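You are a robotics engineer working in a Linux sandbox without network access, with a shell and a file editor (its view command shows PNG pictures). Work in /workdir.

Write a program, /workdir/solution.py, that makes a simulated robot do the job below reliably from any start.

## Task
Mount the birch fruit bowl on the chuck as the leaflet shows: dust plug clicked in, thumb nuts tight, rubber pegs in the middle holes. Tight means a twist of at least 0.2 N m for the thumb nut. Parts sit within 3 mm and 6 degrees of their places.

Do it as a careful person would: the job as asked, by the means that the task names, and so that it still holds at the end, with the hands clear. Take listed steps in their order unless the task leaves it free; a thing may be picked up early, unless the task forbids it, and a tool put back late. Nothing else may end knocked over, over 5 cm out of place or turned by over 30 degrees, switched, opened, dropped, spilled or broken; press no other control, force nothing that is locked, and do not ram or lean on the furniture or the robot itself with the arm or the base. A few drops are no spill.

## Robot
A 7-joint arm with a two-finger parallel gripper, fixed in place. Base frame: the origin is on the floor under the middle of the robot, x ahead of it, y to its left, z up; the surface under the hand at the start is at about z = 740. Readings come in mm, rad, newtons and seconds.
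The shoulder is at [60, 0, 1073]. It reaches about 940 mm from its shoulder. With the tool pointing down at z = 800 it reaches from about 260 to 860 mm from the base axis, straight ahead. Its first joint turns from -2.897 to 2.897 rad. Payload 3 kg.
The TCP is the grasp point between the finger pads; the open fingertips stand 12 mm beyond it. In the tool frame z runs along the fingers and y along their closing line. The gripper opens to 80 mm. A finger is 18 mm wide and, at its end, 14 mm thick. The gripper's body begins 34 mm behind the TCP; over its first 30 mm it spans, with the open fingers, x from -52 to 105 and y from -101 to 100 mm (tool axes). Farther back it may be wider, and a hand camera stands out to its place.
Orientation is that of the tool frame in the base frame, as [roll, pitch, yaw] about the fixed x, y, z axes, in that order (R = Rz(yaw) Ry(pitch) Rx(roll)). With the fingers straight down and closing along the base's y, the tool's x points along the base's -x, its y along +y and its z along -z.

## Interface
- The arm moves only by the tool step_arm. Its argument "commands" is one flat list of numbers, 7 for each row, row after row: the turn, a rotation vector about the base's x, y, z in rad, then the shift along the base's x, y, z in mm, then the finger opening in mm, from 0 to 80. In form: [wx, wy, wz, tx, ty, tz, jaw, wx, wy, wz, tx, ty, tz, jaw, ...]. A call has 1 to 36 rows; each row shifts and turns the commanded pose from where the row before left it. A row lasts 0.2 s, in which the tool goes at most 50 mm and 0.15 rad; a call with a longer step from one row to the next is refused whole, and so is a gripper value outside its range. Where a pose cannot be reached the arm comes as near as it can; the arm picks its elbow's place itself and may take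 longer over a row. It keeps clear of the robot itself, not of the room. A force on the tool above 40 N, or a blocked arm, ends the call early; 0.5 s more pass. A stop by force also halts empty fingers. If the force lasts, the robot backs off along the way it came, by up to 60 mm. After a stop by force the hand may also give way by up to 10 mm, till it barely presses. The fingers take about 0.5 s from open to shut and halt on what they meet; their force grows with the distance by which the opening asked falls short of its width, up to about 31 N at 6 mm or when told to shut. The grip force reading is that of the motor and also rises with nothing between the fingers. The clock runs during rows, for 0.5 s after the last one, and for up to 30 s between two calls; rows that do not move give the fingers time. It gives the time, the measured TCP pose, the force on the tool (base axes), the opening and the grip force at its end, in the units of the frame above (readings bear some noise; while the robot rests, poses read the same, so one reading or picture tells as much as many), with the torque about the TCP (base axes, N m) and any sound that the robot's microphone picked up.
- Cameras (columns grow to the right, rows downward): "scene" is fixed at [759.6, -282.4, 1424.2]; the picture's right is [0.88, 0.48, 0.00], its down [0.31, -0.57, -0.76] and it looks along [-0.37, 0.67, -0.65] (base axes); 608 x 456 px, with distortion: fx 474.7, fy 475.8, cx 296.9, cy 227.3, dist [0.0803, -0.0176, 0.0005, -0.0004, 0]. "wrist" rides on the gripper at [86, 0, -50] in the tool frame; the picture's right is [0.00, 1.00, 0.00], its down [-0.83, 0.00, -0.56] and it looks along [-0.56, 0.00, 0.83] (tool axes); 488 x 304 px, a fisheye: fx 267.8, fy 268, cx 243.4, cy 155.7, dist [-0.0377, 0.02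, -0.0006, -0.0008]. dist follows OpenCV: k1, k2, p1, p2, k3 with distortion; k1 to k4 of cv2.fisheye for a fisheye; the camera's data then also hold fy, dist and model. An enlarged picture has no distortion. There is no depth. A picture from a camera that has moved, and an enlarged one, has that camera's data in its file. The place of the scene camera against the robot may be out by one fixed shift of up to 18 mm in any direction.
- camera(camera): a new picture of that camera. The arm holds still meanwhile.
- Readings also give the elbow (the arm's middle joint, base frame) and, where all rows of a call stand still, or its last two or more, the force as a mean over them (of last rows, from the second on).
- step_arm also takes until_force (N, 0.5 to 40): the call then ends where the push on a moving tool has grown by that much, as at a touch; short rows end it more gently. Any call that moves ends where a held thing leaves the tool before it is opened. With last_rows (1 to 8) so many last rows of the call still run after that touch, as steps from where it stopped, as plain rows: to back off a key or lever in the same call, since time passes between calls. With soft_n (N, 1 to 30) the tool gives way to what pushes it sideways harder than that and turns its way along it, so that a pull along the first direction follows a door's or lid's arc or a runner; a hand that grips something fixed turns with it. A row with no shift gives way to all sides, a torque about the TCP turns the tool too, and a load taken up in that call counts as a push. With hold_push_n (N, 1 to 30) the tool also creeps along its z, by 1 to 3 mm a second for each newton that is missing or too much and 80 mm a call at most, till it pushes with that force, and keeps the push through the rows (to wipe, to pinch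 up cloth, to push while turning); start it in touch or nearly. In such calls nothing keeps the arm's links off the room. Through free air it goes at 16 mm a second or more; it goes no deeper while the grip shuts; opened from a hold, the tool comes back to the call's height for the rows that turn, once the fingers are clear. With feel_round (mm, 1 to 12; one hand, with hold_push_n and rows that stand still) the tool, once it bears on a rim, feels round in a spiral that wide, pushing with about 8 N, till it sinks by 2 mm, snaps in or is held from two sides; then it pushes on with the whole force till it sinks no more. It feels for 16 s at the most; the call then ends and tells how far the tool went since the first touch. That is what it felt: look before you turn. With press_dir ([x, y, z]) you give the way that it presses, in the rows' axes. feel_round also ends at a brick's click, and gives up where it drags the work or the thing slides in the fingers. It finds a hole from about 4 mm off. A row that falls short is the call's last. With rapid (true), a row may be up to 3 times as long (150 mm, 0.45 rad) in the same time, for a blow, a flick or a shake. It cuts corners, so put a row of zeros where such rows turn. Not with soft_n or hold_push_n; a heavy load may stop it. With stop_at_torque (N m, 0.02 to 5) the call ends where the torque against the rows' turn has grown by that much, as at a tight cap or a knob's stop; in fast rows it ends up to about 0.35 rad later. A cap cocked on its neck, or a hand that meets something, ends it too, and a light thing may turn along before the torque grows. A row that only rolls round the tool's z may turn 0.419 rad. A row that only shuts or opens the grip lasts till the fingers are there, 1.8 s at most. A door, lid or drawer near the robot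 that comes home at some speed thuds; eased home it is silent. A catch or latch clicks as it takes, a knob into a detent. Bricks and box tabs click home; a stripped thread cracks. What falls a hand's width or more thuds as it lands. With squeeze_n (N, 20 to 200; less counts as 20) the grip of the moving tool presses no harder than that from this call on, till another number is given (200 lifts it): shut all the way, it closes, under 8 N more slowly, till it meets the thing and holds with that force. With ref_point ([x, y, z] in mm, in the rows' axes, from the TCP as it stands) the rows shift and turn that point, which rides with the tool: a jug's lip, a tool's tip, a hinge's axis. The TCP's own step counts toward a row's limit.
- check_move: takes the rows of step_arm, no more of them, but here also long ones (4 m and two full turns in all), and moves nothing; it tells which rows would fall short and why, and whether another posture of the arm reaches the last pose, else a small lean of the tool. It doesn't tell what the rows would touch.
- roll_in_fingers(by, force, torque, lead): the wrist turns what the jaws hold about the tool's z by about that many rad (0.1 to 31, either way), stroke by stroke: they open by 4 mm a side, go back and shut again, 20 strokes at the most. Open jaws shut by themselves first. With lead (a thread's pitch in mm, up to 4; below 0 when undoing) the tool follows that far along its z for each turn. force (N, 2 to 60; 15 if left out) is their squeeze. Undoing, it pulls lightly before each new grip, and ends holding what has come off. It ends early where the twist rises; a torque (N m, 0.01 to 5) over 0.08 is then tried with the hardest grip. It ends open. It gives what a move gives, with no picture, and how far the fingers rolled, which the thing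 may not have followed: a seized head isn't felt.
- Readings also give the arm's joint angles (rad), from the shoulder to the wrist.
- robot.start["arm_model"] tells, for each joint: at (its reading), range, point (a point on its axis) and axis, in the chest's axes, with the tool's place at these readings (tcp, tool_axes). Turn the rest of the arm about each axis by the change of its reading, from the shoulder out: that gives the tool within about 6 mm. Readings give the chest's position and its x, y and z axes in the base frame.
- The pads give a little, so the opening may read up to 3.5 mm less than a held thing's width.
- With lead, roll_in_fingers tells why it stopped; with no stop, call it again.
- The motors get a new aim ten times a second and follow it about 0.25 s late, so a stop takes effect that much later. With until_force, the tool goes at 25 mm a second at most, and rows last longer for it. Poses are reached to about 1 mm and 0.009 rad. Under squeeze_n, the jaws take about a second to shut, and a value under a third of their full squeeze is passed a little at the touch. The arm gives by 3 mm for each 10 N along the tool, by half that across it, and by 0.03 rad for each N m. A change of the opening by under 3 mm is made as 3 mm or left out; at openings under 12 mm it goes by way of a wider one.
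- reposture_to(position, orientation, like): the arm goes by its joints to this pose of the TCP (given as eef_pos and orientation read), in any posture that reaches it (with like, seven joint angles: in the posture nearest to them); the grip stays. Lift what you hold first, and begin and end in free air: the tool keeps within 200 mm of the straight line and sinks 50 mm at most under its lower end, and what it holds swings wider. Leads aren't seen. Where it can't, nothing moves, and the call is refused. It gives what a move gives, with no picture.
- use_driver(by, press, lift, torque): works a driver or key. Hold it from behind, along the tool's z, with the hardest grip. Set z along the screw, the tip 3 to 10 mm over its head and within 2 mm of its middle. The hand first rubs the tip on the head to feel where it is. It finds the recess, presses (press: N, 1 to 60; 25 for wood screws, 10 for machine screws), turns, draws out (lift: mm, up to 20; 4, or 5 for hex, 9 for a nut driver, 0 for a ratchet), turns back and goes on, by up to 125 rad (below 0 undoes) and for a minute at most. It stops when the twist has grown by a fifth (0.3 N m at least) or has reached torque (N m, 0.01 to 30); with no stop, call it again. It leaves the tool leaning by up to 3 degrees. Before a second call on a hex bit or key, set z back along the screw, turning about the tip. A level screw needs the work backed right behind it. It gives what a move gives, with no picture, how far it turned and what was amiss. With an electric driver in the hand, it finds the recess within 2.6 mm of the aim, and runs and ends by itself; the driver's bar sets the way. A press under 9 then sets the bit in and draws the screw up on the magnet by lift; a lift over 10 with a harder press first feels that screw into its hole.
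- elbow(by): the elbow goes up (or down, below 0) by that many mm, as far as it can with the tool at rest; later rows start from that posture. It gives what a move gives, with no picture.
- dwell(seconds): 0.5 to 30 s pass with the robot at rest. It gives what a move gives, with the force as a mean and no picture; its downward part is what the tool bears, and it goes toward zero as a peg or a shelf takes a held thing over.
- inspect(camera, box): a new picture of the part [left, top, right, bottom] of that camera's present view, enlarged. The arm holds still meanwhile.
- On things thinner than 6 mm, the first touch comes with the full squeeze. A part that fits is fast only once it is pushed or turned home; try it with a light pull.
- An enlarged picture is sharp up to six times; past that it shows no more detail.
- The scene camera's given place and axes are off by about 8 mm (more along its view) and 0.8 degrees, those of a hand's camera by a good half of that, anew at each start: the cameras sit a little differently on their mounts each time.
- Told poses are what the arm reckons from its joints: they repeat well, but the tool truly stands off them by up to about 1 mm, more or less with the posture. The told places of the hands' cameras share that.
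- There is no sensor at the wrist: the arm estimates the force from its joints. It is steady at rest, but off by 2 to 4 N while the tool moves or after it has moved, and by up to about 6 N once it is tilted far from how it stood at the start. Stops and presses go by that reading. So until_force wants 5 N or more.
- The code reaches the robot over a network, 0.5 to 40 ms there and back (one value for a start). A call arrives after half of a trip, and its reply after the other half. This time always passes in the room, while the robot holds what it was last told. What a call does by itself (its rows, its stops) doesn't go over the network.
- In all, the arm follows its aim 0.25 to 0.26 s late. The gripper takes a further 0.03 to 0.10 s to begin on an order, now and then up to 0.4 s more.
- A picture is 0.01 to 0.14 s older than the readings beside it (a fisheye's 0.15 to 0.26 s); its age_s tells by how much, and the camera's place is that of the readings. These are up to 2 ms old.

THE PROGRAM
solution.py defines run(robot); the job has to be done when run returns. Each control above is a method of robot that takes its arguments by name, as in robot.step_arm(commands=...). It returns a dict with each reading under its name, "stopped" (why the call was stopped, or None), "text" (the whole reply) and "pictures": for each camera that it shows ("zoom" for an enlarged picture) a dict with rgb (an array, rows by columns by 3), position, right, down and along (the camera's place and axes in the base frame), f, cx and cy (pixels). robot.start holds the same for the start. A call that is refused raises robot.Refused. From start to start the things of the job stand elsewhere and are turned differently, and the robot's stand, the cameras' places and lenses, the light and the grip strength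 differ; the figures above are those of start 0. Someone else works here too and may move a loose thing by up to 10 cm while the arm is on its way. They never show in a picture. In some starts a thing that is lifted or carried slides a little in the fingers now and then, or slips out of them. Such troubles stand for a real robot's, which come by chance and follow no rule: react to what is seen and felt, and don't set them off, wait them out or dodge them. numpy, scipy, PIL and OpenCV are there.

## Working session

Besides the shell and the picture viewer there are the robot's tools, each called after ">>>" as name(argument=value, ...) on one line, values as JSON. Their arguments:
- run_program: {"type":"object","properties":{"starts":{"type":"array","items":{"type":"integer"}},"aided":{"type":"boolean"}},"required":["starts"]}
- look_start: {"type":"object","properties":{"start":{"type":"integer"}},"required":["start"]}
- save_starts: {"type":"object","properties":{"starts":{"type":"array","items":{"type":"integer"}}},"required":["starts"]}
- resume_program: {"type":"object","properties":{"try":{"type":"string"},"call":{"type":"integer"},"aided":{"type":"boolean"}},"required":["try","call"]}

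Start 0 reads:
t: 0.0
eef_pos: [428.9, 302.6, 1089.1]
orientation: [3.142, 0.0, -3.141]
contact_force: [0.0, 0.0, 0.0]
wrist_torque: [0.0, 0.0, 0.0]
width: 80.2
grip_force: 0.0
joint angles: [0.665, -0.223, 0.021, 2.272, 0.005, 1.093, 0.682]
elbow: [67.0, 7.9, 1398.9]
chest position: [0.1, -0.1, 1073.0]
chest axes: [[1.0, 0.0, 0.0], [0.0, 1.0, 0.0], [0.0, 0.0, 1.0]]
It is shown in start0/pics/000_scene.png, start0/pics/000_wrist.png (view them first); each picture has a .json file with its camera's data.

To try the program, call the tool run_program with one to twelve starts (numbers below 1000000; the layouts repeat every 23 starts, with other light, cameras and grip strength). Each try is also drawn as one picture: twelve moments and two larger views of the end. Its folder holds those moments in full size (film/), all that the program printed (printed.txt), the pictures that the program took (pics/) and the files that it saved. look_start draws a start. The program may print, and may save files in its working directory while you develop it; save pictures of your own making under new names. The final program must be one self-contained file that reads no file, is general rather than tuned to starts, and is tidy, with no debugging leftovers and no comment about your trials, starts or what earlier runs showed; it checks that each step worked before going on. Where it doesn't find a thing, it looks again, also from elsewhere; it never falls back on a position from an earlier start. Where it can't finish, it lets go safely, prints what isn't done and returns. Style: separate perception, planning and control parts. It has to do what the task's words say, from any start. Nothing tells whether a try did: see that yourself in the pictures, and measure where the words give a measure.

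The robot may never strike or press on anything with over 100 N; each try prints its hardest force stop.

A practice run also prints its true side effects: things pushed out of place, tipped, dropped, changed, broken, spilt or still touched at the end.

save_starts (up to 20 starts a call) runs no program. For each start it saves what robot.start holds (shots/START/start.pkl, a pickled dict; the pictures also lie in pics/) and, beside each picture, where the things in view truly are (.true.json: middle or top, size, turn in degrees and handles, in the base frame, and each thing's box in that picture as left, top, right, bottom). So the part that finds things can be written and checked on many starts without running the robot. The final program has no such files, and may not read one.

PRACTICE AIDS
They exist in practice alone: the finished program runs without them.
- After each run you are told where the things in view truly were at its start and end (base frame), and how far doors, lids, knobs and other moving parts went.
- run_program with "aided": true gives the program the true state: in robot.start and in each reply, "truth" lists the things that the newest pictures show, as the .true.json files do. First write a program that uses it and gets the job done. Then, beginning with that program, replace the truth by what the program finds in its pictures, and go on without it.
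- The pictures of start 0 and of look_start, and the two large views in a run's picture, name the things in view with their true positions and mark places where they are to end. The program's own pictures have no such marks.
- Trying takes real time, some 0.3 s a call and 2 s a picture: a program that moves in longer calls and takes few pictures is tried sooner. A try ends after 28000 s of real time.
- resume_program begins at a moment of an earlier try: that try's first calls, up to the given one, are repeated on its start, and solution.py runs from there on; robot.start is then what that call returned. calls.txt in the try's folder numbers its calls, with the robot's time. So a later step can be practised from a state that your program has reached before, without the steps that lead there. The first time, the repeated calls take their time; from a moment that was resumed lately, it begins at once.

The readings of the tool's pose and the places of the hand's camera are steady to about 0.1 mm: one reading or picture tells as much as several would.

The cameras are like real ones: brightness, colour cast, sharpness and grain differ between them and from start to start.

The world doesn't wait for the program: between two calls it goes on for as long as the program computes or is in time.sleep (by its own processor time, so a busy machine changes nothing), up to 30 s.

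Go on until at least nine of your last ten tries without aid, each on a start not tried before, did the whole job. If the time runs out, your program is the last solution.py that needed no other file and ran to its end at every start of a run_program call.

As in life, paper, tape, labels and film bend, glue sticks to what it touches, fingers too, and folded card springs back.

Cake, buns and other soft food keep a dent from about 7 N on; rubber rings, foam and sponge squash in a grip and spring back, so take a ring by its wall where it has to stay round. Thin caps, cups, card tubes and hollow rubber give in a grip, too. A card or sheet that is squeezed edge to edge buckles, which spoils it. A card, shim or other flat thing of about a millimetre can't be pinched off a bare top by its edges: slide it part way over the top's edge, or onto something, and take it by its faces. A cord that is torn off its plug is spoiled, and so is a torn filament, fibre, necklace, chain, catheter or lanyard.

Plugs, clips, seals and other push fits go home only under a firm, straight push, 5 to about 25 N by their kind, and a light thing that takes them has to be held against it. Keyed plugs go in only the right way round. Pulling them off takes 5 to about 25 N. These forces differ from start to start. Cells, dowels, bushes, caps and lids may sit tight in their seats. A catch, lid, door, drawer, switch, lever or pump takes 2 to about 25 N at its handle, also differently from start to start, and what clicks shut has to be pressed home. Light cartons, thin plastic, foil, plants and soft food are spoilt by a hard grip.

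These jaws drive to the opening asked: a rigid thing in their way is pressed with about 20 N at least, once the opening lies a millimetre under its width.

```bash
cd /workdir; ls -laR . | head -50; cat start0/pics/*.json; nproc; free -g; python3 -c "import cv2, scipy, numpy; print(cv2.__version__, scipy.__version__, numpy.__version__)"; pip list 2>/dev/null
```

```text
.:
total 16
drwxr-xr-x  4 agent agent 4096 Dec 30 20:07 .
drwxr-xr-x 22 root  root  4096 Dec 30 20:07 ..
drwxr-xr-x  2 agent agent 4096 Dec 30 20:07 pics
drwxr-xr-x  3 agent agent 4096 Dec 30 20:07 start0

./pics:
total 8
drwxr-xr-x 2 agent agent 4096 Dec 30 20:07 .
drwxr-xr-x 4 agent agent 4096 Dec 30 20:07 ..

./start0:
total 12
drwxr-xr-x 3 agent agent 4096 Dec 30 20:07 .
drwxr-xr-x 4 agent agent 4096 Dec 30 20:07 ..
drwxr-xr-x 2 agent agent 4096 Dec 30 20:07 pics

./start0/pics:
total 696
drwxr-xr-x 2 agent agent   4096 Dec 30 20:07 .
drwxr-xr-x 3 agent agent   4096 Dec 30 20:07 ..
-rw-r--r-- 1 agent agent    274 Jan  1  1970 000_scene.json
-rw-r--r-- 1 agent agent 466067 Jan  1  1970 000_scene.png
-rw-r--r-- 1 agent agent    271 Jan  1  1970 000_wrist.json
-rw-r--r-- 1 agent agent 228501 Jan  1  1970 000_wrist.png
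{"position": [759.6, -282.4, 1424.2], "right": [0.878, 0.4786, 0.0], "down": [0.3089, -0.5667, -0.7638], "along": [-0.3655, 0.6707, -0.6455], "f": 474.7, "cx": 296.9, "cy": 227.3, "fy": 475.8, "dist": [0.0803, -0.0176, 0.0005, -0.0004, 0], "model": "radial", "age_s": 0.044}{"position": [342.3, 303.1, 1139.6], "right": [-0.0005, 1.0, -0.0021], "down": [0.8278, 0.0016, 0.5609], "along": [0.5609, -0.0015, -0.8278], "f": 267.8, "cx": 243.4, "cy": 155.7, "fy": 268.0, "dist": [-0.0377, 0.02, -0.0006, -0.0008], "model": "fisheye", "age_s": 0.175}2
               total        used        free      shared  buff/cache   available
Mem:               3           0           3           0           0           3
Swap:              0           0           0
4.12.0 1.16.1 2.3.5
```

View /workdir/start0/pics/000_scene.png

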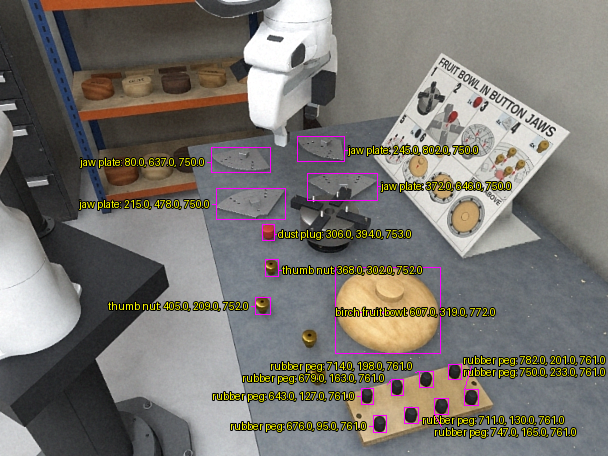

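View /workdir/start0/pics/000_wrist.png

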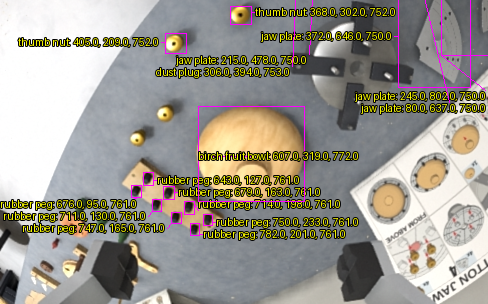

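>>> save_starts(starts=[0,1,2,3,4,5,6,7,8,9,10,11])

```text
shots/0: start.pkl, pics/000_scene.true.json, pics/000_wrist.true.json
shots/1: start.pkl, pics/000_scene.true.json, pics/000_wrist.true.json
shots/2: start.pkl, pics/000_scene.true.json, pics/000_wrist.true.json
shots/3: start.pkl, pics/000_scene.true.json, pics/000_wrist.true.json
shots/4: start.pkl, pics/000_scene.true.json, pics/000_wrist.true.json
shots/5: start.pkl, pics/000_scene.true.json, pics/000_wrist.true.json
shots/6: start.pkl, pics/000_scene.true.json, pics/000_wrist.true.json
shots/7: start.pkl, pics/000_scene.true.json, pics/000_wrist.true.json
shots/8: start.pkl, pics/000_scene.true.json, pics/000_wrist.true.json
shots/9: start.pkl, pics/000_scene.true.json, pics/000_wrist.true.json
shots/10: start.pkl, pics/000_scene.true.json, pics/000_wrist.true.json
shots/11: start.pkl, pics/000_scene.true.json, pics/000_wrist.true.json
```

```bash
cd /workdir; cat > solution.py <<'E'
import numpy as np
def run(robot):
    print(robot.start.keys())
    for k,v in robot.start.items():
        if k!='pictures': print(k,v)
    for box in ([370,45,580,265],[400,60,500,160],[470,90,570,190],[375,120,475,220],[430,160,530,260],[290,170,390,260],[200,130,390,230],[240,210,340,400],[320,255,450,365],[335,350,505,455]):
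        r=robot.inspect(camera='scene',box=box)
        print({k:(v if k!='rgb' else v.shape) for k,v in r['pictures']['zoom'].items()})
    print(r.keys()); print(r['text'])
    r=robot.inspect(camera='wrist',box=[290,10,420,140])
    r=robot.inspect(camera='wrist',box=[340,110,488,304])
E
```

```text
(no output)
```

>>> run_program(starts=[0], aided=true)

```text
start 0: the program ran to its end; ended at 0 s after 12 calls; force stops 0; side effects: none; picture: runs/002_start0/film.png
truly, at the start (base frame, mm): jaw plate middle [215.0, 478.0, 750.0], turned 142.0 degrees; jaw plate middle [372.0, 646.0, 750.0], turned 118.0 degrees; jaw plate middle [245.0, 802.0, 750.0], turned -105.0 degrees; jaw plate middle [80.0, 637.0, 750.0], turned -83.0 degrees; rubber peg middle [643.0, 127.0, 761.0], turned -45.0 degrees; rubber peg middle [676.0, 95.0, 761.0], turned -45.0 degrees; rubber peg middle [679.0, 163.0, 761.0], turned -45.0 degrees; rubber peg middle [711.0, 130.0, 761.0], turned -45.0 degrees; rubber peg middle [714.0, 198.0, 761.0], turned -45.0 degrees; rubber peg middle [747.0, 165.0, 761.0], turned -45.0 degrees; rubber peg middle [750.0, 233.0, 761.0], turned -45.0 degrees; rubber peg middle [782.0, 201.0, 761.0], turned -45.0 degrees; birch fruit bowl middle [607.0, 319.0, 772.0], turned -24.0 degrees; dust plug middle [306.0, 394.0, 753.0], turned -93.0 degrees; thumb nut middle [368.0, 302.0, 752.0], turned -28.0 degrees; thumb nut middle [405.0, 209.0, 752.0], turned -158.0 degrees
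truly, at the end (base frame, mm): jaw plate middle [215.0, 478.0, 750.0], turned 142.0 degrees; jaw plate middle [372.0, 646.0, 750.0], turned 118.0 degrees; jaw plate middle [245.0, 802.0, 750.0], turned -105.0 degrees; jaw plate middle [80.0, 637.0, 750.0], turned -83.0 degrees; rubber peg middle [643.0, 127.0, 761.0], turned -45.0 degrees; rubber peg middle [676.0, 95.0, 761.0], turned -45.0 degrees; rubber peg middle [679.0, 163.0, 761.0], turned -45.0 degrees; rubber peg middle [711.0, 130.0, 761.0], turned -45.0 degrees; rubber peg middle [714.0, 198.0, 761.0], turned -45.0 degrees; rubber peg middle [747.0, 165.0, 761.0], turned -45.0 degrees; rubber peg middle [750.0, 233.0, 761.0], turned -45.0 degrees; rubber peg middle [782.0, 201.0, 761.0], turned -45.0 degrees; birch fruit bowl middle [607.0, 319.0, 772.0], turned -24.0 degrees; dust plug middle [306.0, 394.0, 753.0], turned -93.0 degrees; thumb nut middle [368.0, 302.0, 752.0], turned -28.0 degrees; thumb nut middle [405.0, 209.0, 752.0], turned -158.0 degrees
x': -29.1, 'cy': 375.8, 'age_s': 0.031, 'rgb': (454, 608, 3)}
{'position': array([ 759.6, -282.4, 1424.2]), 'right': array([0.878 , 0.4786, 0.    ]), 'down': array([ 0.3089, -0.5667, -0.7638]), 'along': array([-0.3655,  0.6707, -0.6455]), 'f': 2187.2, 'cx': -392.1, 'cy': 759.6, 'age_s': 0.041, 'rgb': (454, 608, 3)}
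{'position': array([ 759.6, -282.4, 1424.2]), 'right': array([0.878 , 0.4786, 0.    ]), 'down': array([ 0.3089, -0.5667, -0.7638]), 'along': array([-0.3655,  0.6707, -0.6455]), 'f': 2190.7, 'cx': -705.3, 'cy': 622.5, 'age_s': 0.051, 'rgb': (454, 608, 3)}
{'position': array([ 759.6, -282.4, 1424.2]), 'right': array([0.878 , 0.4786, 0.    ]), 'down': array([ 0.3089, -0.5667, -0.7638]), 'along': array([-0.3655,  0.6707, -0.6455]), 'f': 2173.0, 'cx': -277.2, 'cy': 487.3, 'age_s': 0.027, 'rgb': (454, 608, 3)}
{'position': array([ 759.6, -282.4, 1424.2]), 'right': array([0.878 , 0.4786, 0.    ]), 'down': array([ 0.3089, -0.5667, -0.7638]), 'along': array([-0.3655,  0.6707, -0.6455]), 'f': 2178.3, 'cx': -525.1, 'cy': 305.7, 'age_s': 0.037, 'rgb': (454, 608, 3)}
{'position': array([ 759.6, -282.4, 1424.2]), 'right': array([0.878 , 0.4786, 0.    ]), 'down': array([ 0.3089, -0.5667, -0.7638]), 'along': array([-0.3655,  0.6707, -0.6455]), 'f': 2403.9, 'cx': 86.2, 'cy': 289.2, 'age_s': 0.047, 'rgb': (454, 608, 3)}
{'position': array([ 759.6, -282.4, 1424.2]), 'right': array([0.878 , 0.4786, 0.    ]), 'down': array([ 0.3089, -0.5667, -0.7638]), 'along': array([-0.3655,  0.6707, -0.6455]), 'f': 1523.9, 'cx': 309.8, 'cy': 378.1, 'age_s': 0.024, 'rgb': (454, 608, 3)}
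{'position': array([ 759.6, -282.4, 1424.2]), 'right': array([0.878 , 0.4786, 0.    ]), 'down': array([ 0.3089, -0.5667, -0.7638]), 'along': array([-0.3655,  0.6707, -0.6455]), 'f': 1149.1, 'cx': 320.5, 'cy': 41.6, 'age_s': 0.044, 'rgb': (454, 608, 3)}
{'position': array([ 759.6, -282.4, 1424.2]), 'right': array([0.878 , 0.4786, 0.    ]), 'down': array([ 0.3089, -0.5667, -0.7638]), 'along': array([-0.3655,  0.6707, -0.6455]), 'f': 1978.2, 'cx': -60.5, 'cy': -114.3, 'age_s': 0.021, 'rgb': (454, 608, 3)}
{'position': array([ 759.6, -282.4, 1424.2]), 'right': array([0.878 , 0.4786, 0.    ]), 'down': array([ 0.3089, -0.5667, -0.7638]), 'along': array([-0.3655,  0.6707, -0.6455]), 'f': 1730.3, 'cx': -136.7, 'cy': -375.1, 'age_s': 0.031, 'rgb': (454, 608, 3)}
dict_keys(['stopped', 'text', '3.65 times; it has an f, cx and cy of its own', 'truth', 'pictures'])
3.65 times; it has an f, cx and cy of its own
```

```bash
cd /workdir; ls -R runs | head -80; head -c 6000 runs/002_start0/printed.txt; cat shots/0/pics/000_scene.true.json
```

```text
runs:
002_start0

runs/002_start0:
calls.txt
film
film.png
pics
printed.txt
solution.py

runs/002_start0/film:
00_0s.png
01_0s.png
02_0s.png
03_0s.png
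04_0s.png
05_0s.png
06_0s.png
07_0s.png
08_0s.png
09_0s.png
10_0s.png
11_0s.png

runs/002_start0/pics:
000_scene.json
000_scene.png
000_wrist.json
000_wrist.png
001_zoom.json
001_zoom.png
002_zoom.json
002_zoom.png
003_zoom.json
003_zoom.png
004_zoom.json
004_zoom.png
005_zoom.json
005_zoom.png
006_zoom.json
006_zoom.png
007_zoom.json
007_zoom.png
008_zoom.json
008_zoom.png
009_zoom.json
009_zoom.png
010_zoom.json
010_zoom.png
011_zoom.json
011_zoom.png
012_zoom.json
012_zoom.png
dict_keys(['stopped', 'text', 't', 'eef_pos', 'orientation', 'contact_force', 'wrist_torque', 'width', 'grip_force', 'joint angles', 'elbow', 'chest position', 'chest axes', 'truth', 'pictures', 'arm_model'])
stopped None
text t: 0.0
eef_pos: [428.9, 302.6, 1089.1]
orientation: [3.142, 0.0, -3.141]
contact_force: [0.0, 0.0, 0.0]
wrist_torque: [0.0, 0.0, 0.0]
width: 80.2
grip_force: 0.0
joint angles: [0.665, -0.223, 0.021, 2.272, 0.005, 1.093, 0.682]
elbow: [67.0, 7.9, 1398.9]
chest position: [0.1, -0.1, 1073.0]
chest axes: [[1.0, 0.0, 0.0], [0.0, 1.0, 0.0], [0.0, 0.0, 1.0]]
t 0.0
eef_pos [428.9, 302.6, 1089.1]
orientation [3.142, 0.0, -3.141]
contact_force [0.0, 0.0, 0.0]
wrist_torque [0.0, 0.0, 0.0]
width 80.2
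grip_force 0.0
joint angles [0.665, -0.223, 0.021, 2.272, 0.005, 1.093, 0.682]
elbow [67.0, 7.9, 1398.9]
chest position [0.1, -0.1, 1073.0]
chest axes [[1.0, 0.0, 0.0], [0.0, 1.0, 0.0], [0.0, 0.0, 1.0]]
truth [{'name': 'jaw plate', 'centre': [215.0, 478.0, 750.0], 'size': [110.0, 177.0, 21.0], 'yaw': 142.0, 'tilt': 0, 'foot_top_z': [740.0, 761.0]}, {'name': 'jaw plate', 'centre': [372.0, 646.0, 750.0], 'size': [110.0, 177.0, 21.0], 'yaw': 118.0, 'tilt': 0, 'foot_top_z': [740.0, 761.0]}, {'name': 'jaw plate', 'centre': [245.0, 802.0, 750.0], 'size': [110.0, 177.0, 21.0], 'yaw': -105.0, 'tilt': 0, 'foot_top_z': [740.0, 761.0]}, {'name': 'jaw plate', 'centre': [80.0, 637.0, 750.0], 'size': [110.0, 177.0, 21.0], 'yaw': -83.0, 'tilt': 0, 'foot_top_z': [740.0, 761.0]}, {'name': 'rubber peg', 'centre': [643.0, 127.0, 761.0], 'size': [17.0, 17.0, 27.0], 'yaw': -45.0, 'tilt': 0, 'foot_top_z': [747.0, 774.0]}, {'name': 'rubber peg', 'centre': [676.0, 95.0, 761.0], 'size': [17.0, 17.0, 27.0], 'yaw': -45.0, 'tilt': 0, 'foot_top_z': [747.0, 774.0]}, {'name': 'rubber peg', 'centre': [679.0, 163.0, 761.0], 'size': [17.0, 17.0, 27.0], 'yaw': -45.0, 'tilt': 0, 'foot_top_z': [747.0, 774.0]}, {'name': 'rubber peg', 'centre': [711.0, 130.0, 761.0], 'size': [17.0, 17.0, 27.0], 'yaw': -45.0, 'tilt': 0, 'foot_top_z': [747.0, 774.0]}, {'name': 'rubber peg', 'centre': [714.0, 198.0, 761.0], 'size': [17.0, 17.0, 27.0], 'yaw': -45.0, 'tilt': 0, 'foot_top_z': [747.0, 774.0]}, {'name': 'rubber peg', 'centre': [747.0, 165.0, 761.0], 'size': [17.0, 17.0, 27.0], 'yaw': -45.0, 'tilt': 0, 'foot_top_z': [747.0, 774.0]}, {'name': 'rubber peg', 'centre': [750.0, 233.0, 761.0], 'size': [17.0, 17.0, 27.0], 'yaw': -45.0, 'tilt': 0, 'foot_top_z': [747.0, 774.0]}, {'name': 'rubber peg', 'centre': [782.0, 201.0,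 761.0], 'size': [17.0, 17.0, 27.0], 'yaw': -45.0, 'tilt': 0, 'foot_top_z': [747.0, 774.0]}, {'name': 'birch fruit bowl', 'centre': [607.0, 319.0, 772.0], 'size': [188.0, 188.0, 65.0], 'yaw': -24.0, 'tilt': 0, 'foot_top_z': [740.0, 805.0]}, {'name': 'dust plug', 'centre': [306.0, 394.0, 753.0], 'size': [28.0, 28.0, 27.0], 'yaw': -93.0, 'tilt': 0, 'foot_top_z': [740.0, 767.0]}, {'name': 'thumb nut', 'centre': [368.0, 302.0, 752.0], 'size': [26.0, 26.0, 25.0], 'yaw': -28.0, 'tilt': 0, 'foot_top_z': [740.0, 765.0]}, {'name': 'thumb nut', 'centre': [405.0, 209.0, 752.0], 'size': [26.0, 26.0, 25.0], 'yaw': -158.0, 'tilt': 0, 'foot_top_z': [740.0, 765.0]}]
arm_model {'at': [0.66514, -0.22358, 0.02042, 2.27259, 0.00524, 1.0931, 0.6826], 'range': [[-2.86234, 2.86234], [-1.72788, 1.72788], [-2.86234, 2.86234], [0.10472, 3.03687], [-2.86234, 2.86234], [-0.57596, 3.12414], [-3.64774, 2.07694]], 'point': [[60.0, 0.0, 0.0], [60.0, 0.0, 0.0], [4.9, -43.2, 308.1], [67.1, 7.7, 326.4], [360.8, 247.1, 222.9], [360.8, 247.1, 222.9], [429.0, 302.6, 115.9]], 'axis': [[0.0, 0.0, 1.0], [-0.6172, 0.7868, 0.0], [-0.1744, -0.1368, 0.9751], [-0.6328, 0.7743, -0.0045], [0.6887, 0.5602, -0.4603], [-0.6309, 0.7758, 0.0001], [-0.0005, -0.0002, -1.0]], 'slides': [False, False, False, False, False, False, False], 'tcp': [429.0, 302.6, 15.9], 'tool_axes': [[-1.0, -0.0001, 0.0005], [-0.0001, 1.0, -0.0002], [-0.0005, -0.0002, -1.0]]}
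{'position': array([ 759.6, -282.4, 1424.2]), 'right': array([0.878 , 0.4786, 0.    ]), 'down': array([ 0.3089, -0.5667, -0.7638]), 'along': array([-0.3655,  0.6707, -0.6455]), 'f': 993.1, 'cx': -29.1, 'cy': 375.8, 'age_s': 0.031, 'rgb': (454, 608, 3)}
{'position': array([ 759.6, -282.4, 1424.2]), 'right': array([0.878 , 0.4786, 0.    ]), 'down': array([ 0.3089, -0.5667, -0.7638]), 'along': array([-0.3655,  0.6707, -0.6455]), 'f': 2187.2, 'cx': -392.1, 'cy': 759.6, 'age_s': 0.041, 'rgb': (454, 608, 3)}
{'position': array([ 759.6, -282.4, 1424.2]), 'right': array([0.878 , 0.4786, 0.    ]), 'down': array([ 0.3089, -0.5667, -0.7638]), 'along': array([-0.3655,  0.6707, -0.6455]), 'f': 2190.7, 'cx': -705.3, 'cy': 622.5, 'age_s': 0.051, 'rgb': (454, 608, 3)}
{'position': array([ 759.6, -282.4, 1424.2]), 'right': array([0.878 , 0.4786, 0.    ]), 'down': array([ 0.3089, -0.5667, -0.7638]), 'along': array([-0.3655,  0.6707, -0.6455]), 'f': 2173.0, 'cx': -277.2, 'cy': 487.3, 'age_s': 0.027, 'rgb': (454, 608, 3)}
{'position': array([ 759.6, -282.4, 1424.2]), 'right': array([0.878 , 0.4786, 0.    ]), 'down': array([ 0.3089, -0.5667, -0.7638]), 'along': array([-0.3655,  0.6707, -0.6455]), 'f': 2178.3, 'cx': -525.1, 'cy': 305.7, 'age_s': 0.037, 'rgb': (454, 608, 3)}
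{'position': array([ 759.6, -282.4, 1424.2]), 'right': array([0.878 , 0.4786, 0.    ]), 'down': array([ 0.3089, -0.5667, -0.7638]), 'along': array([-0.3655,  0.6707, -0.6455]), 'f': 2403.9, 'cx': 86.2, 'cy': 289.2, 'age_s': 0.047, 'rgb': (454, 608, 3)}
{'position': array([ 759.6, -282.4, 1424.2]), 'right': array([0.878 , 0.4786, 0.    ]), 'down': array([ 0.3089, -0.5667, -0.7638]), 'along': array([-0.3655,  0.6707, -0.6455]), 'f': 1523.9, 'cx': 309.8, 'cy': 378.1, 'age_s': 0.024, 'rgb': (454, 608, 3)}
{'position': array([ 759.6, -282.4, 1424.2]), 'right': array([0.878 , 0.4786, 0.    ]), 'down': array([ 0.3089, -0.5667, -0.7638]), 'along': array([-0.3655,  0.6707, -0.6455]), 'f': 1149.1, 'cx': 320.5, 'cy': 41.6, 'age_s': 0.044, 'rgb': (454, 608, 3)}
{'position': array([ 759{"time_s": 0.0, "things": [{"name": "jaw plate", "centre": [215.0, 478.0, 750.0], "size": [110.0, 177.0, 21.0], "yaw": 142.0, "tilt": 0, "foot_top_z": [740.0, 761.0], "box": [216, 188, 285, 219]}, {"name": "jaw plate", "centre": [372.0, 646.0, 750.0], "size": [110.0, 177.0, 21.0], "yaw": 118.0, "tilt": 0, "foot_top_z": [740.0, 761.0], "box": [307, 173, 377, 200]}, {"name": "jaw plate", "centre": [245.0, 802.0, 750.0], "size": [110.0, 177.0, 21.0], "yaw": -105.0, "tilt": 0, "foot_top_z": [740.0, 761.0], "box": [297, 136, 344, 161]}, {"name": "jaw plate", "centre": [80.0, 637.0, 750.0], "size": [110.0, 177.0, 21.0], "yaw": -83.0, "tilt": 0, "foot_top_z": [740.0, 761.0], "box": [211, 147, 270, 172]}, {"name": "rubber peg", "centre": [643.0, 127.0, 761.0], "size": [17.0, 17.0, 27.0], "yaw": -45.0, "tilt": 0, "foot_top_z": [747.0, 774.0], "box": [361, 388, 373, 404]}, {"name": "rubber peg", "centre": [676.0, 95.0, 761.0], "size": [17.0, 17.0, 27.0], "yaw": -45.0, "tilt": 0, "foot_top_z": [747.0, 774.0], "box":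 [373, 415, 386, 432]}, {"name": "rubber peg", "centre": [679.0, 163.0, 761.0], "size": [17.0, 17.0, 27.0], "yaw": -45.0, "tilt": 0, "foot_top_z": [747.0, 774.0], "box": [391, 379, 403, 395]}, {"name": "rubber peg", "centre": [711.0, 130.0, 761.0], "size": [17.0, 17.0, 27.0], "yaw": -45.0, "tilt": 0, "foot_top_z": [747.0, 774.0], "box": [404, 407, 418, 423]}, {"name": "rubber peg", "centre": [714.0, 198.0, 761.0], "size": [17.0, 17.0, 27.0], "yaw": -45.0, "tilt": 0, "foot_top_z": [747.0, 774.0], "box": [419, 371, 433, 387]}, {"name": "rubber peg", "centre": [747.0, 165.0, 761.0], "size": [17.0, 17.0, 27.0], "yaw": -45.0, "tilt": 0, "foot_top_z": [747.0, 774.0], "box": [434, 398, 448, 414]}, {"name": "rubber peg", "centre": [750.0, 233.0, 761.0], "size": [17.0, 17.0, 27.0], "yaw": -45.0, "tilt": 0, "foot_top_z": [747.0, 774.0], "box": [448, 364, 461, 379]}, {"name": "rubber peg", "centre": [782.0, 201.0, 761.0], "size": [17.0, 17.0, 27.0], "yaw": -45.0, "tilt": 0, "foot_top_z": [747.0, 774.0], "box": [464, 389, 478, 405]}, {"name": "birch fruit bowl", "centre": [607.0, 319.0, 772.0], "size": [188.0, 188.0, 65.0], "yaw": -24.0, "tilt": 0, "foot_top_z": [740.0, 805.0], "box": [335, 267, 440, 353]}, {"name": "dust plug", "centre": [306.0, 394.0, 753.0], "size": [28.0, 28.0, 27.0], "yaw": -93.0, "tilt": 0, "foot_top_z": [740.0, 767.0], "box": [262, 224, 274, 240]}, {"name": "thumb nut", "centre": [368.0, 302.0, 752.0], "size": [26.0, 26.0, 25.0], "yaw": -28.0, "tilt": 0, "foot_top_z": [740.0, 765.0], "box": [265, 259, 278, 276]}, {"name": "thumb nut", "centre": [405.0, 209.0, 752.0], "size": [26.0, 26.0, 25.0], "yaw": -158.0, "tilt": 0, "foot_top_z": [740.0, 765.0], "box": [255, 297, 270, 314]}]}
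```

View /workdir/runs/002_start0/pics/001_zoom.png

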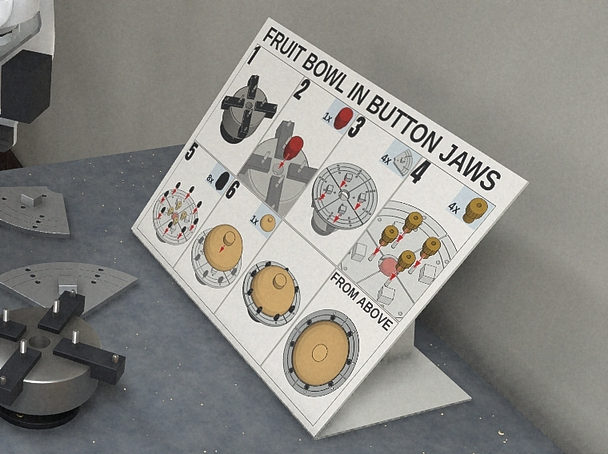

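View /workdir/runs/002_start0/pics/006_zoom.png

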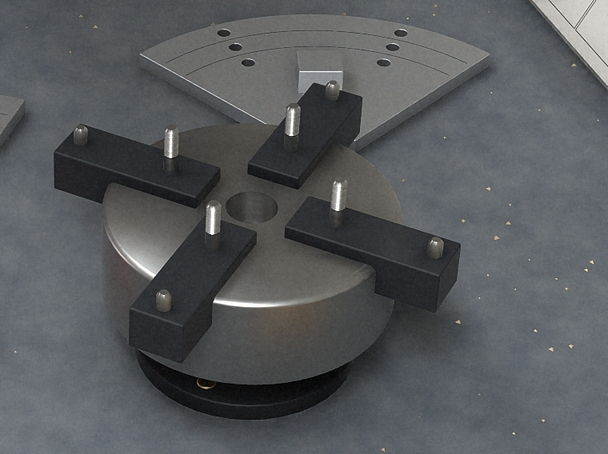

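View /workdir/runs/002_start0/pics/007_zoom.png

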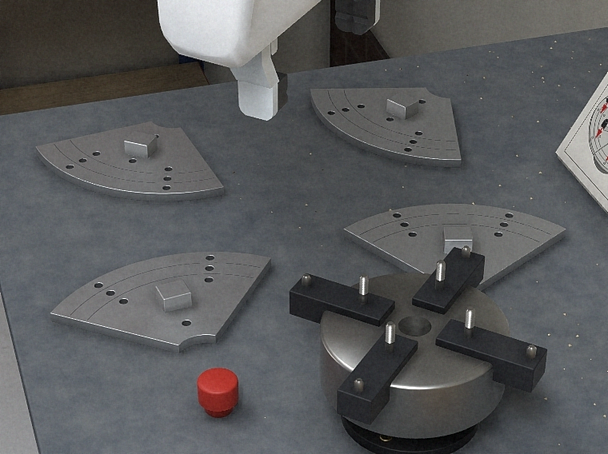

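View /workdir/runs/002_start0/film.png

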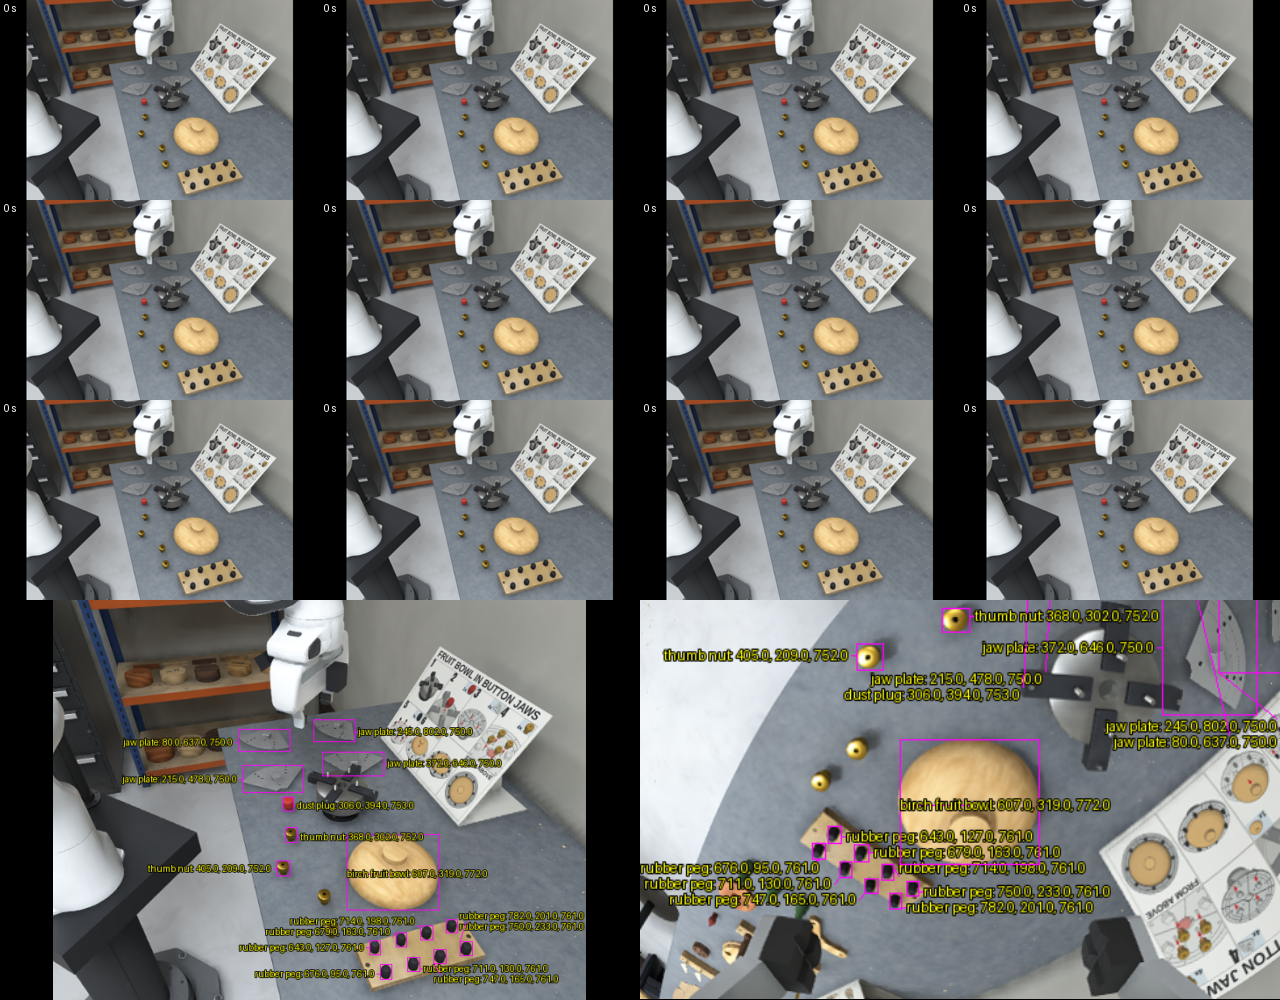

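```bash
cd /workdir; mkdir -p tmp; cat > tmp/mont.py <<'E'
import sys,cv2,numpy as np
def mont(files,out,cols=3,scale=1.0):
    ims=[cv2.imread(f) if isinstance(f,str) else f for f in files]
    ims=[cv2.resize(i,None,fx=scale,fy=scale,interpolation=cv2.INTER_AREA if scale<1 else cv2.INTER_CUBIC) for i in ims]
    h=max(i.shape[0] for i in ims); w=max(i.shape[1] for i in ims)
    rows=(len(ims)+cols-1)//cols
    M=np.zeros((rows*h,cols*w,3),np.uint8)
    for k,i in enumerate(ims):
        r,c=divmod(k,cols); M[r*h:r*h+i.shape[0],c*w:c*w+i.shape[1]]=i
    cv2.imwrite(out,M)
if __name__=='__main__':
    mont(sys.argv[4:],sys.argv[1],int(sys.argv[2]),float(sys.argv[3]))
E
ls shots/1 shots/1/pics
python3 tmp/mont.py tmp/a.png 3 1 shots/{1,2,3,4,5,6}/pics/000_scene.png
python3 tmp/mont.py tmp/b.png 3 1 shots/{7,8,9,10,11,0}/pics/000_scene.png
python3 - <<'E'
import pickle,json
for s in range(12):
    st=pickle.load(open(f'shots/{s}/start.pkl','rb'))
    print(s,st['eef_pos'],st['orientation'],st['joint angles'],st['chest position'],st['pictures']['scene']['position'],st['pictures']['scene']['rgb'].shape,st['pictures']['wrist']['rgb'].shape, st['pictures']['wrist']['position'],st['pictures']['wrist']['f'])
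    t=json.load(open(f'shots/{s}/pics/000_scene.true.json'))['things']
    seen=set()
    for x in t:
        if x['name'] not in seen: print('   ',x['name'],x['centre'],x['size'],x['foot_top_z'],sum(y['name']==x['name'] for y in t))
        seen.add(x['name'])
E
```

```text
shots/1:
pics
start.pkl

shots/1/pics:
000_scene.json
000_scene.png
000_scene.true.json
000_wrist.json
000_wrist.png
000_wrist.true.json
0 [428.9, 302.6, 1089.1] [3.142, 0.0, -3.141] [0.665, -0.223, 0.021, 2.272, 0.005, 1.093, 0.682] [0.1, -0.1, 1073.0] [ 759.6 -282.4 1424.2] (456, 608, 3) (304, 488, 3) [ 342.3  303.1 1139.6] 267.8
    jaw plate [215.0, 478.0, 750.0] [110.0, 177.0, 21.0] [740.0, 761.0] 4
    rubber peg [643.0, 127.0, 761.0] [17.0, 17.0, 27.0] [747.0, 774.0] 8
    birch fruit bowl [607.0, 319.0, 772.0] [188.0, 188.0, 65.0] [740.0, 805.0] 1
    dust plug [306.0, 394.0, 753.0] [28.0, 28.0, 27.0] [740.0, 767.0] 1
    thumb nut [368.0, 302.0, 752.0] [26.0, 26.0, 25.0] [740.0, 765.0] 2
1 [394.0, -70.6, 1032.3] [3.141, 0.0, 3.142] [-0.195, -0.611, -0.014, 2.758, -0.009, 0.995, -0.201] [-0.1, -0.1, 1073.0] [ 944.3 -569.2 1699.1] (456, 608, 3) (304, 488, 3) [ 308.1  -69.7 1083.2] 267.8
    jaw plate [263.0, 417.0, 750.0] [110.0, 177.0, 21.0] [740.0, 761.0] 4
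    rubber peg [714.0, 57.0, 761.0] [17.0, 17.0, 27.0] [747.0, 774.0] 8
    birch fruit bowl [705.0, 286.0, 772.0] [188.0, 188.0, 65.0] [740.0, 805.0] 1
    dust plug [369.0, 245.0, 753.0] [28.0, 28.0, 27.0] [740.0, 767.0] 1
    thumb nut [542.0, 216.0, 752.0] [26.0, 26.0, 25.0] [740.0, 765.0] 2
2 [228.4, 384.7, 1079.4] [3.141, 0.0, 3.142] [1.157, -0.393, 0.002, 2.459, 0.0, 1.075, 1.157] [0.1, 0.0, 1073.1] [ 751.2 -223.5 1437.2] (456, 608, 3) (304, 488, 3) [ 143.   385.1 1130.4] 267.8
    jaw plate [223.0, 448.0, 750.0] [110.0, 177.0, 21.0] [740.0, 761.0] 4
    rubber peg [608.0, 163.0, 761.0] [17.0, 17.0, 27.0] [747.0, 774.0] 8
    birch fruit bowl [555.0, 443.0, 772.0] [188.0, 188.0, 65.0] [740.0, 805.0] 1
    dust plug [308.0, 365.0, 753.0] [28.0, 28.0, 27.0] [740.0, 767.0] 1
    thumb nut [401.0, 326.0, 752.0] [26.0, 26.0, 25.0] [740.0, 765.0] 2
3 [479.6, 213.2, 1032.1] [3.141, 0.0, 3.142] [0.471, -0.182, 0.0, 2.382, 0.0, 0.941, 0.471] [0.3, 0.1, 1073.0] [-406.3  419.2 1456.6] (456, 608, 3) (304, 488, 3) [ 393.6  212.7 1082.8] 267.8
    jaw plate [289.0, 398.0, 750.0] [110.0, 177.0, 21.0] [740.0, 761.0] 4
    rubber peg [643.0, 127.0, 761.0] [17.0, 17.0, 27.0] [747.0, 774.0] 8
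    birch fruit bowl [586.0, 304.0, 772.0] [188.0, 188.0, 65.0] [740.0, 805.0] 1
    dust plug [340.0, 259.0, 753.0] [28.0, 28.0, 27.0] [740.0, 767.0] 1
    thumb nut [401.0, 317.0, 752.0] [26.0, 26.0, 25.0] [740.0, 765.0] 2
4 [188.1, -365.3, 1085.4] [3.142, 0.0, -3.142] [-1.211, -0.508, -0.021, 2.538, -0.01, 1.112, -1.223] [0.0, 0.1, 1073.0] [  55.1 -891.8 1769.1] (456, 608, 3) (304, 488, 3) [ 102.6 -365.1 1136.6] 267.8
    jaw plate [416.0, 62.0, 750.0] [110.0, 177.0, 21.0] [740.0, 761.0] 4
    rubber peg [495.0, -415.0, 761.0] [17.0, 17.0, 27.0] [747.0, 774.0] 8
    birch fruit bowl [609.0, -194.0, 772.0] [188.0, 188.0, 65.0] [740.0, 805.0] 1
    dust plug [404.0, -121.0, 753.0] [28.0, 28.0, 27.0] [740.0, 767.0] 1
    thumb nut [382.0, -173.0, 752.0] [26.0, 26.0, 25.0] [740.0, 765.0] 2
5 [215.4, 427.1, 1101.3] [3.142, 0.0, -3.142] [1.22, -0.304, 0.003, 2.32, 0.0, 1.124, 1.222] [0.1, -0.2, 1072.9] [ 738.8 -718.2 1560.2] (456, 608, 3) (304, 488, 3) [ 128.7  427.6 1151.9] 267.8
    jaw plate [252.0, 442.0, 750.0] [110.0, 177.0, 21.0] [740.0, 761.0] 4
    rubber peg [643.0, 57.0, 761.0] [17.0, 17.0, 27.0] [747.0, 774.0] 8
    birch fruit bowl [611.0, 236.0, 772.0] [188.0, 188.0, 65.0] [740.0, 805.0] 1
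    dust plug [284.0, 295.0, 753.0] [28.0, 28.0, 27.0] [740.0, 767.0] 1
    thumb nut [402.0, 279.0, 752.0] [26.0, 26.0, 25.0] [740.0, 765.0] 2
6 [243.9, -331.4, 1061.7] [3.141, 0.0, 3.141] [-1.011, -0.513, -0.051, 2.606, -0.03, 1.049, -1.04] [-0.2, -0.1, 1073.1] [ 268.7   56.2 1863. ] (456, 608, 3) (304, 488, 3) [ 157.6 -331.8 1112.7] 267.8
    jaw plate [349.0, 150.0, 750.0] [110.0, 177.0, 21.0] [740.0, 761.0] 4
    rubber peg [445.0, -365.0, 761.0] [17.0, 17.0, 27.0] [747.0, 774.0] 8
    birch fruit bowl [584.0, -227.0, 772.0] [188.0, 188.0, 65.0] [740.0, 805.0] 1
    dust plug [322.0, 7.0, 753.0] [28.0, 28.0, 27.0] [740.0, 767.0] 1
    thumb nut [402.0, -6.0, 752.0] [26.0, 26.0, 25.0] [740.0, 765.0] 2
7 [419.2, 244.5, 1090.7] [3.142, 0.002, -3.141] [0.579, -0.358, 0.017, 2.398, 0.007, 1.1, 0.593] [0.1, -0.1, 1073.1] [ 805.4 -259.1 1471.2] (456, 608, 3) (304, 488, 3) [ 332.8  243.6 1141.4] 267.8
    jaw plate [274.0, 550.0, 750.0] [110.0, 177.0, 21.0] [740.0, 761.0] 4
    rubber peg [750.0, 163.0, 761.0] [17.0, 17.0, 27.0] [747.0, 774.0] 8
    birch fruit bowl [705.0, 343.0, 772.0] [188.0, 188.0, 65.0] [740.0, 805.0] 1
    dust plug [345.0, 392.0, 753.0] [28.0, 28.0, 27.0] [740.0, 767.0] 1
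    thumb nut [530.0, 367.0, 752.0] [26.0, 26.0, 25.0] [740.0, 765.0] 2
8 [406.4, 59.5, 1057.1] [3.141, -0.002, 3.14] [0.145, -0.604, 0.023, 2.686, 0.016, 1.061, 0.159] [0.1, -0.1, 1072.9] [ 711.  -187.  1629.9] (456, 608, 3) (304, 488, 3) [ 320.2   59.1 1107.7] 267.8
    jaw plate [256.0, 420.0, 750.0] [110.0, 177.0, 21.0] [740.0, 761.0] 4
    rubber peg [679.0, 92.0, 761.0] [17.0, 17.0, 27.0] [747.0, 774.0] 8
    birch fruit bowl [650.0, 304.0, 772.0] [188.0, 188.0, 65.0] [740.0, 805.0] 1
    dust plug [358.0, 295.0, 753.0] [28.0, 28.0, 27.0] [740.0, 767.0] 1
    thumb nut [418.0, 242.0, 752.0] [26.0, 26.0, 25.0] [740.0, 765.0] 2
9 [432.3, 79.9, 1070.6] [3.142, -0.002, -3.142] [0.195, -0.515, 0.014, 2.583, 0.009, 1.073, 0.204] [0.2, 0.0, 1073.0] [ 243.6  330.  1851.6] (456, 608, 3) (304, 488, 3) [ 346.1   80.3 1121.5] 267.8
    jaw plate [277.0, 467.0, 750.0] [110.0, 177.0, 21.0] [740.0, 761.0] 4
    rubber peg [714.0, 127.0, 761.0] [17.0, 17.0, 27.0] [747.0, 774.0] 8
    birch fruit bowl [618.0, 357.0, 772.0] [188.0, 188.0, 65.0] [740.0, 805.0] 1
    dust plug [416.0, 399.0, 753.0] [28.0, 28.0, 27.0] [740.0, 767.0] 1
    thumb nut [454.0, 247.0, 752.0] [26.0, 26.0, 25.0] [740.0, 765.0] 2
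10 [557.7, -41.3, 1090.2] [-3.141, -0.002, 3.141] [-0.047, -0.157, -0.035, 2.199, -0.005, 1.101, -0.079] [-0.1, -0.1, 1073.1] [ 269.  -806.8 1471.1] (456, 608, 3) (304, 488, 3) [ 471.6  -40.6 1141.3] 267.8
    jaw plate [385.0, 49.0, 750.0] [110.0, 177.0, 21.0] [740.0, 761.0] 4
    rubber peg [445.0, -465.0, 761.0] [17.0, 17.0, 27.0] [747.0, 774.0] 8
    birch fruit bowl [586.0, -305.0, 772.0] [188.0, 188.0, 65.0] [740.0, 805.0] 1
    dust plug [350.0, -201.0, 753.0] [28.0, 28.0, 27.0] [740.0, 767.0] 1
    thumb nut [419.0, -101.0, 752.0] [26.0, 26.0, 25.0] [740.0, 765.0] 2
11 [305.8, 468.6, 1131.0] [-3.14, 0.0, 3.141] [1.061, -0.093, 0.028, 2.021, 0.002, 1.213, 1.087] [0.3, -0.0, 1073.1] [ 468.4 -337.8 1454.2] (456, 608, 3) (304, 488, 3) [ 220.   468.9 1181.8] 267.8
    jaw plate [175.0, 430.0, 750.0] [110.0, 177.0, 21.0] [740.0, 761.0] 4
    rubber peg [573.0, 127.0, 761.0] [17.0, 17.0, 27.0] [747.0, 774.0] 8
    birch fruit bowl [502.0, 328.0, 772.0] [188.0, 188.0, 65.0] [740.0, 805.0] 1
    dust plug [284.0, 252.0, 753.0] [28.0, 28.0, 27.0] [740.0, 767.0] 1
    thumb nut [298.0, 374.0, 752.0] [26.0, 26.0, 25.0] [740.0, 765.0] 2
```

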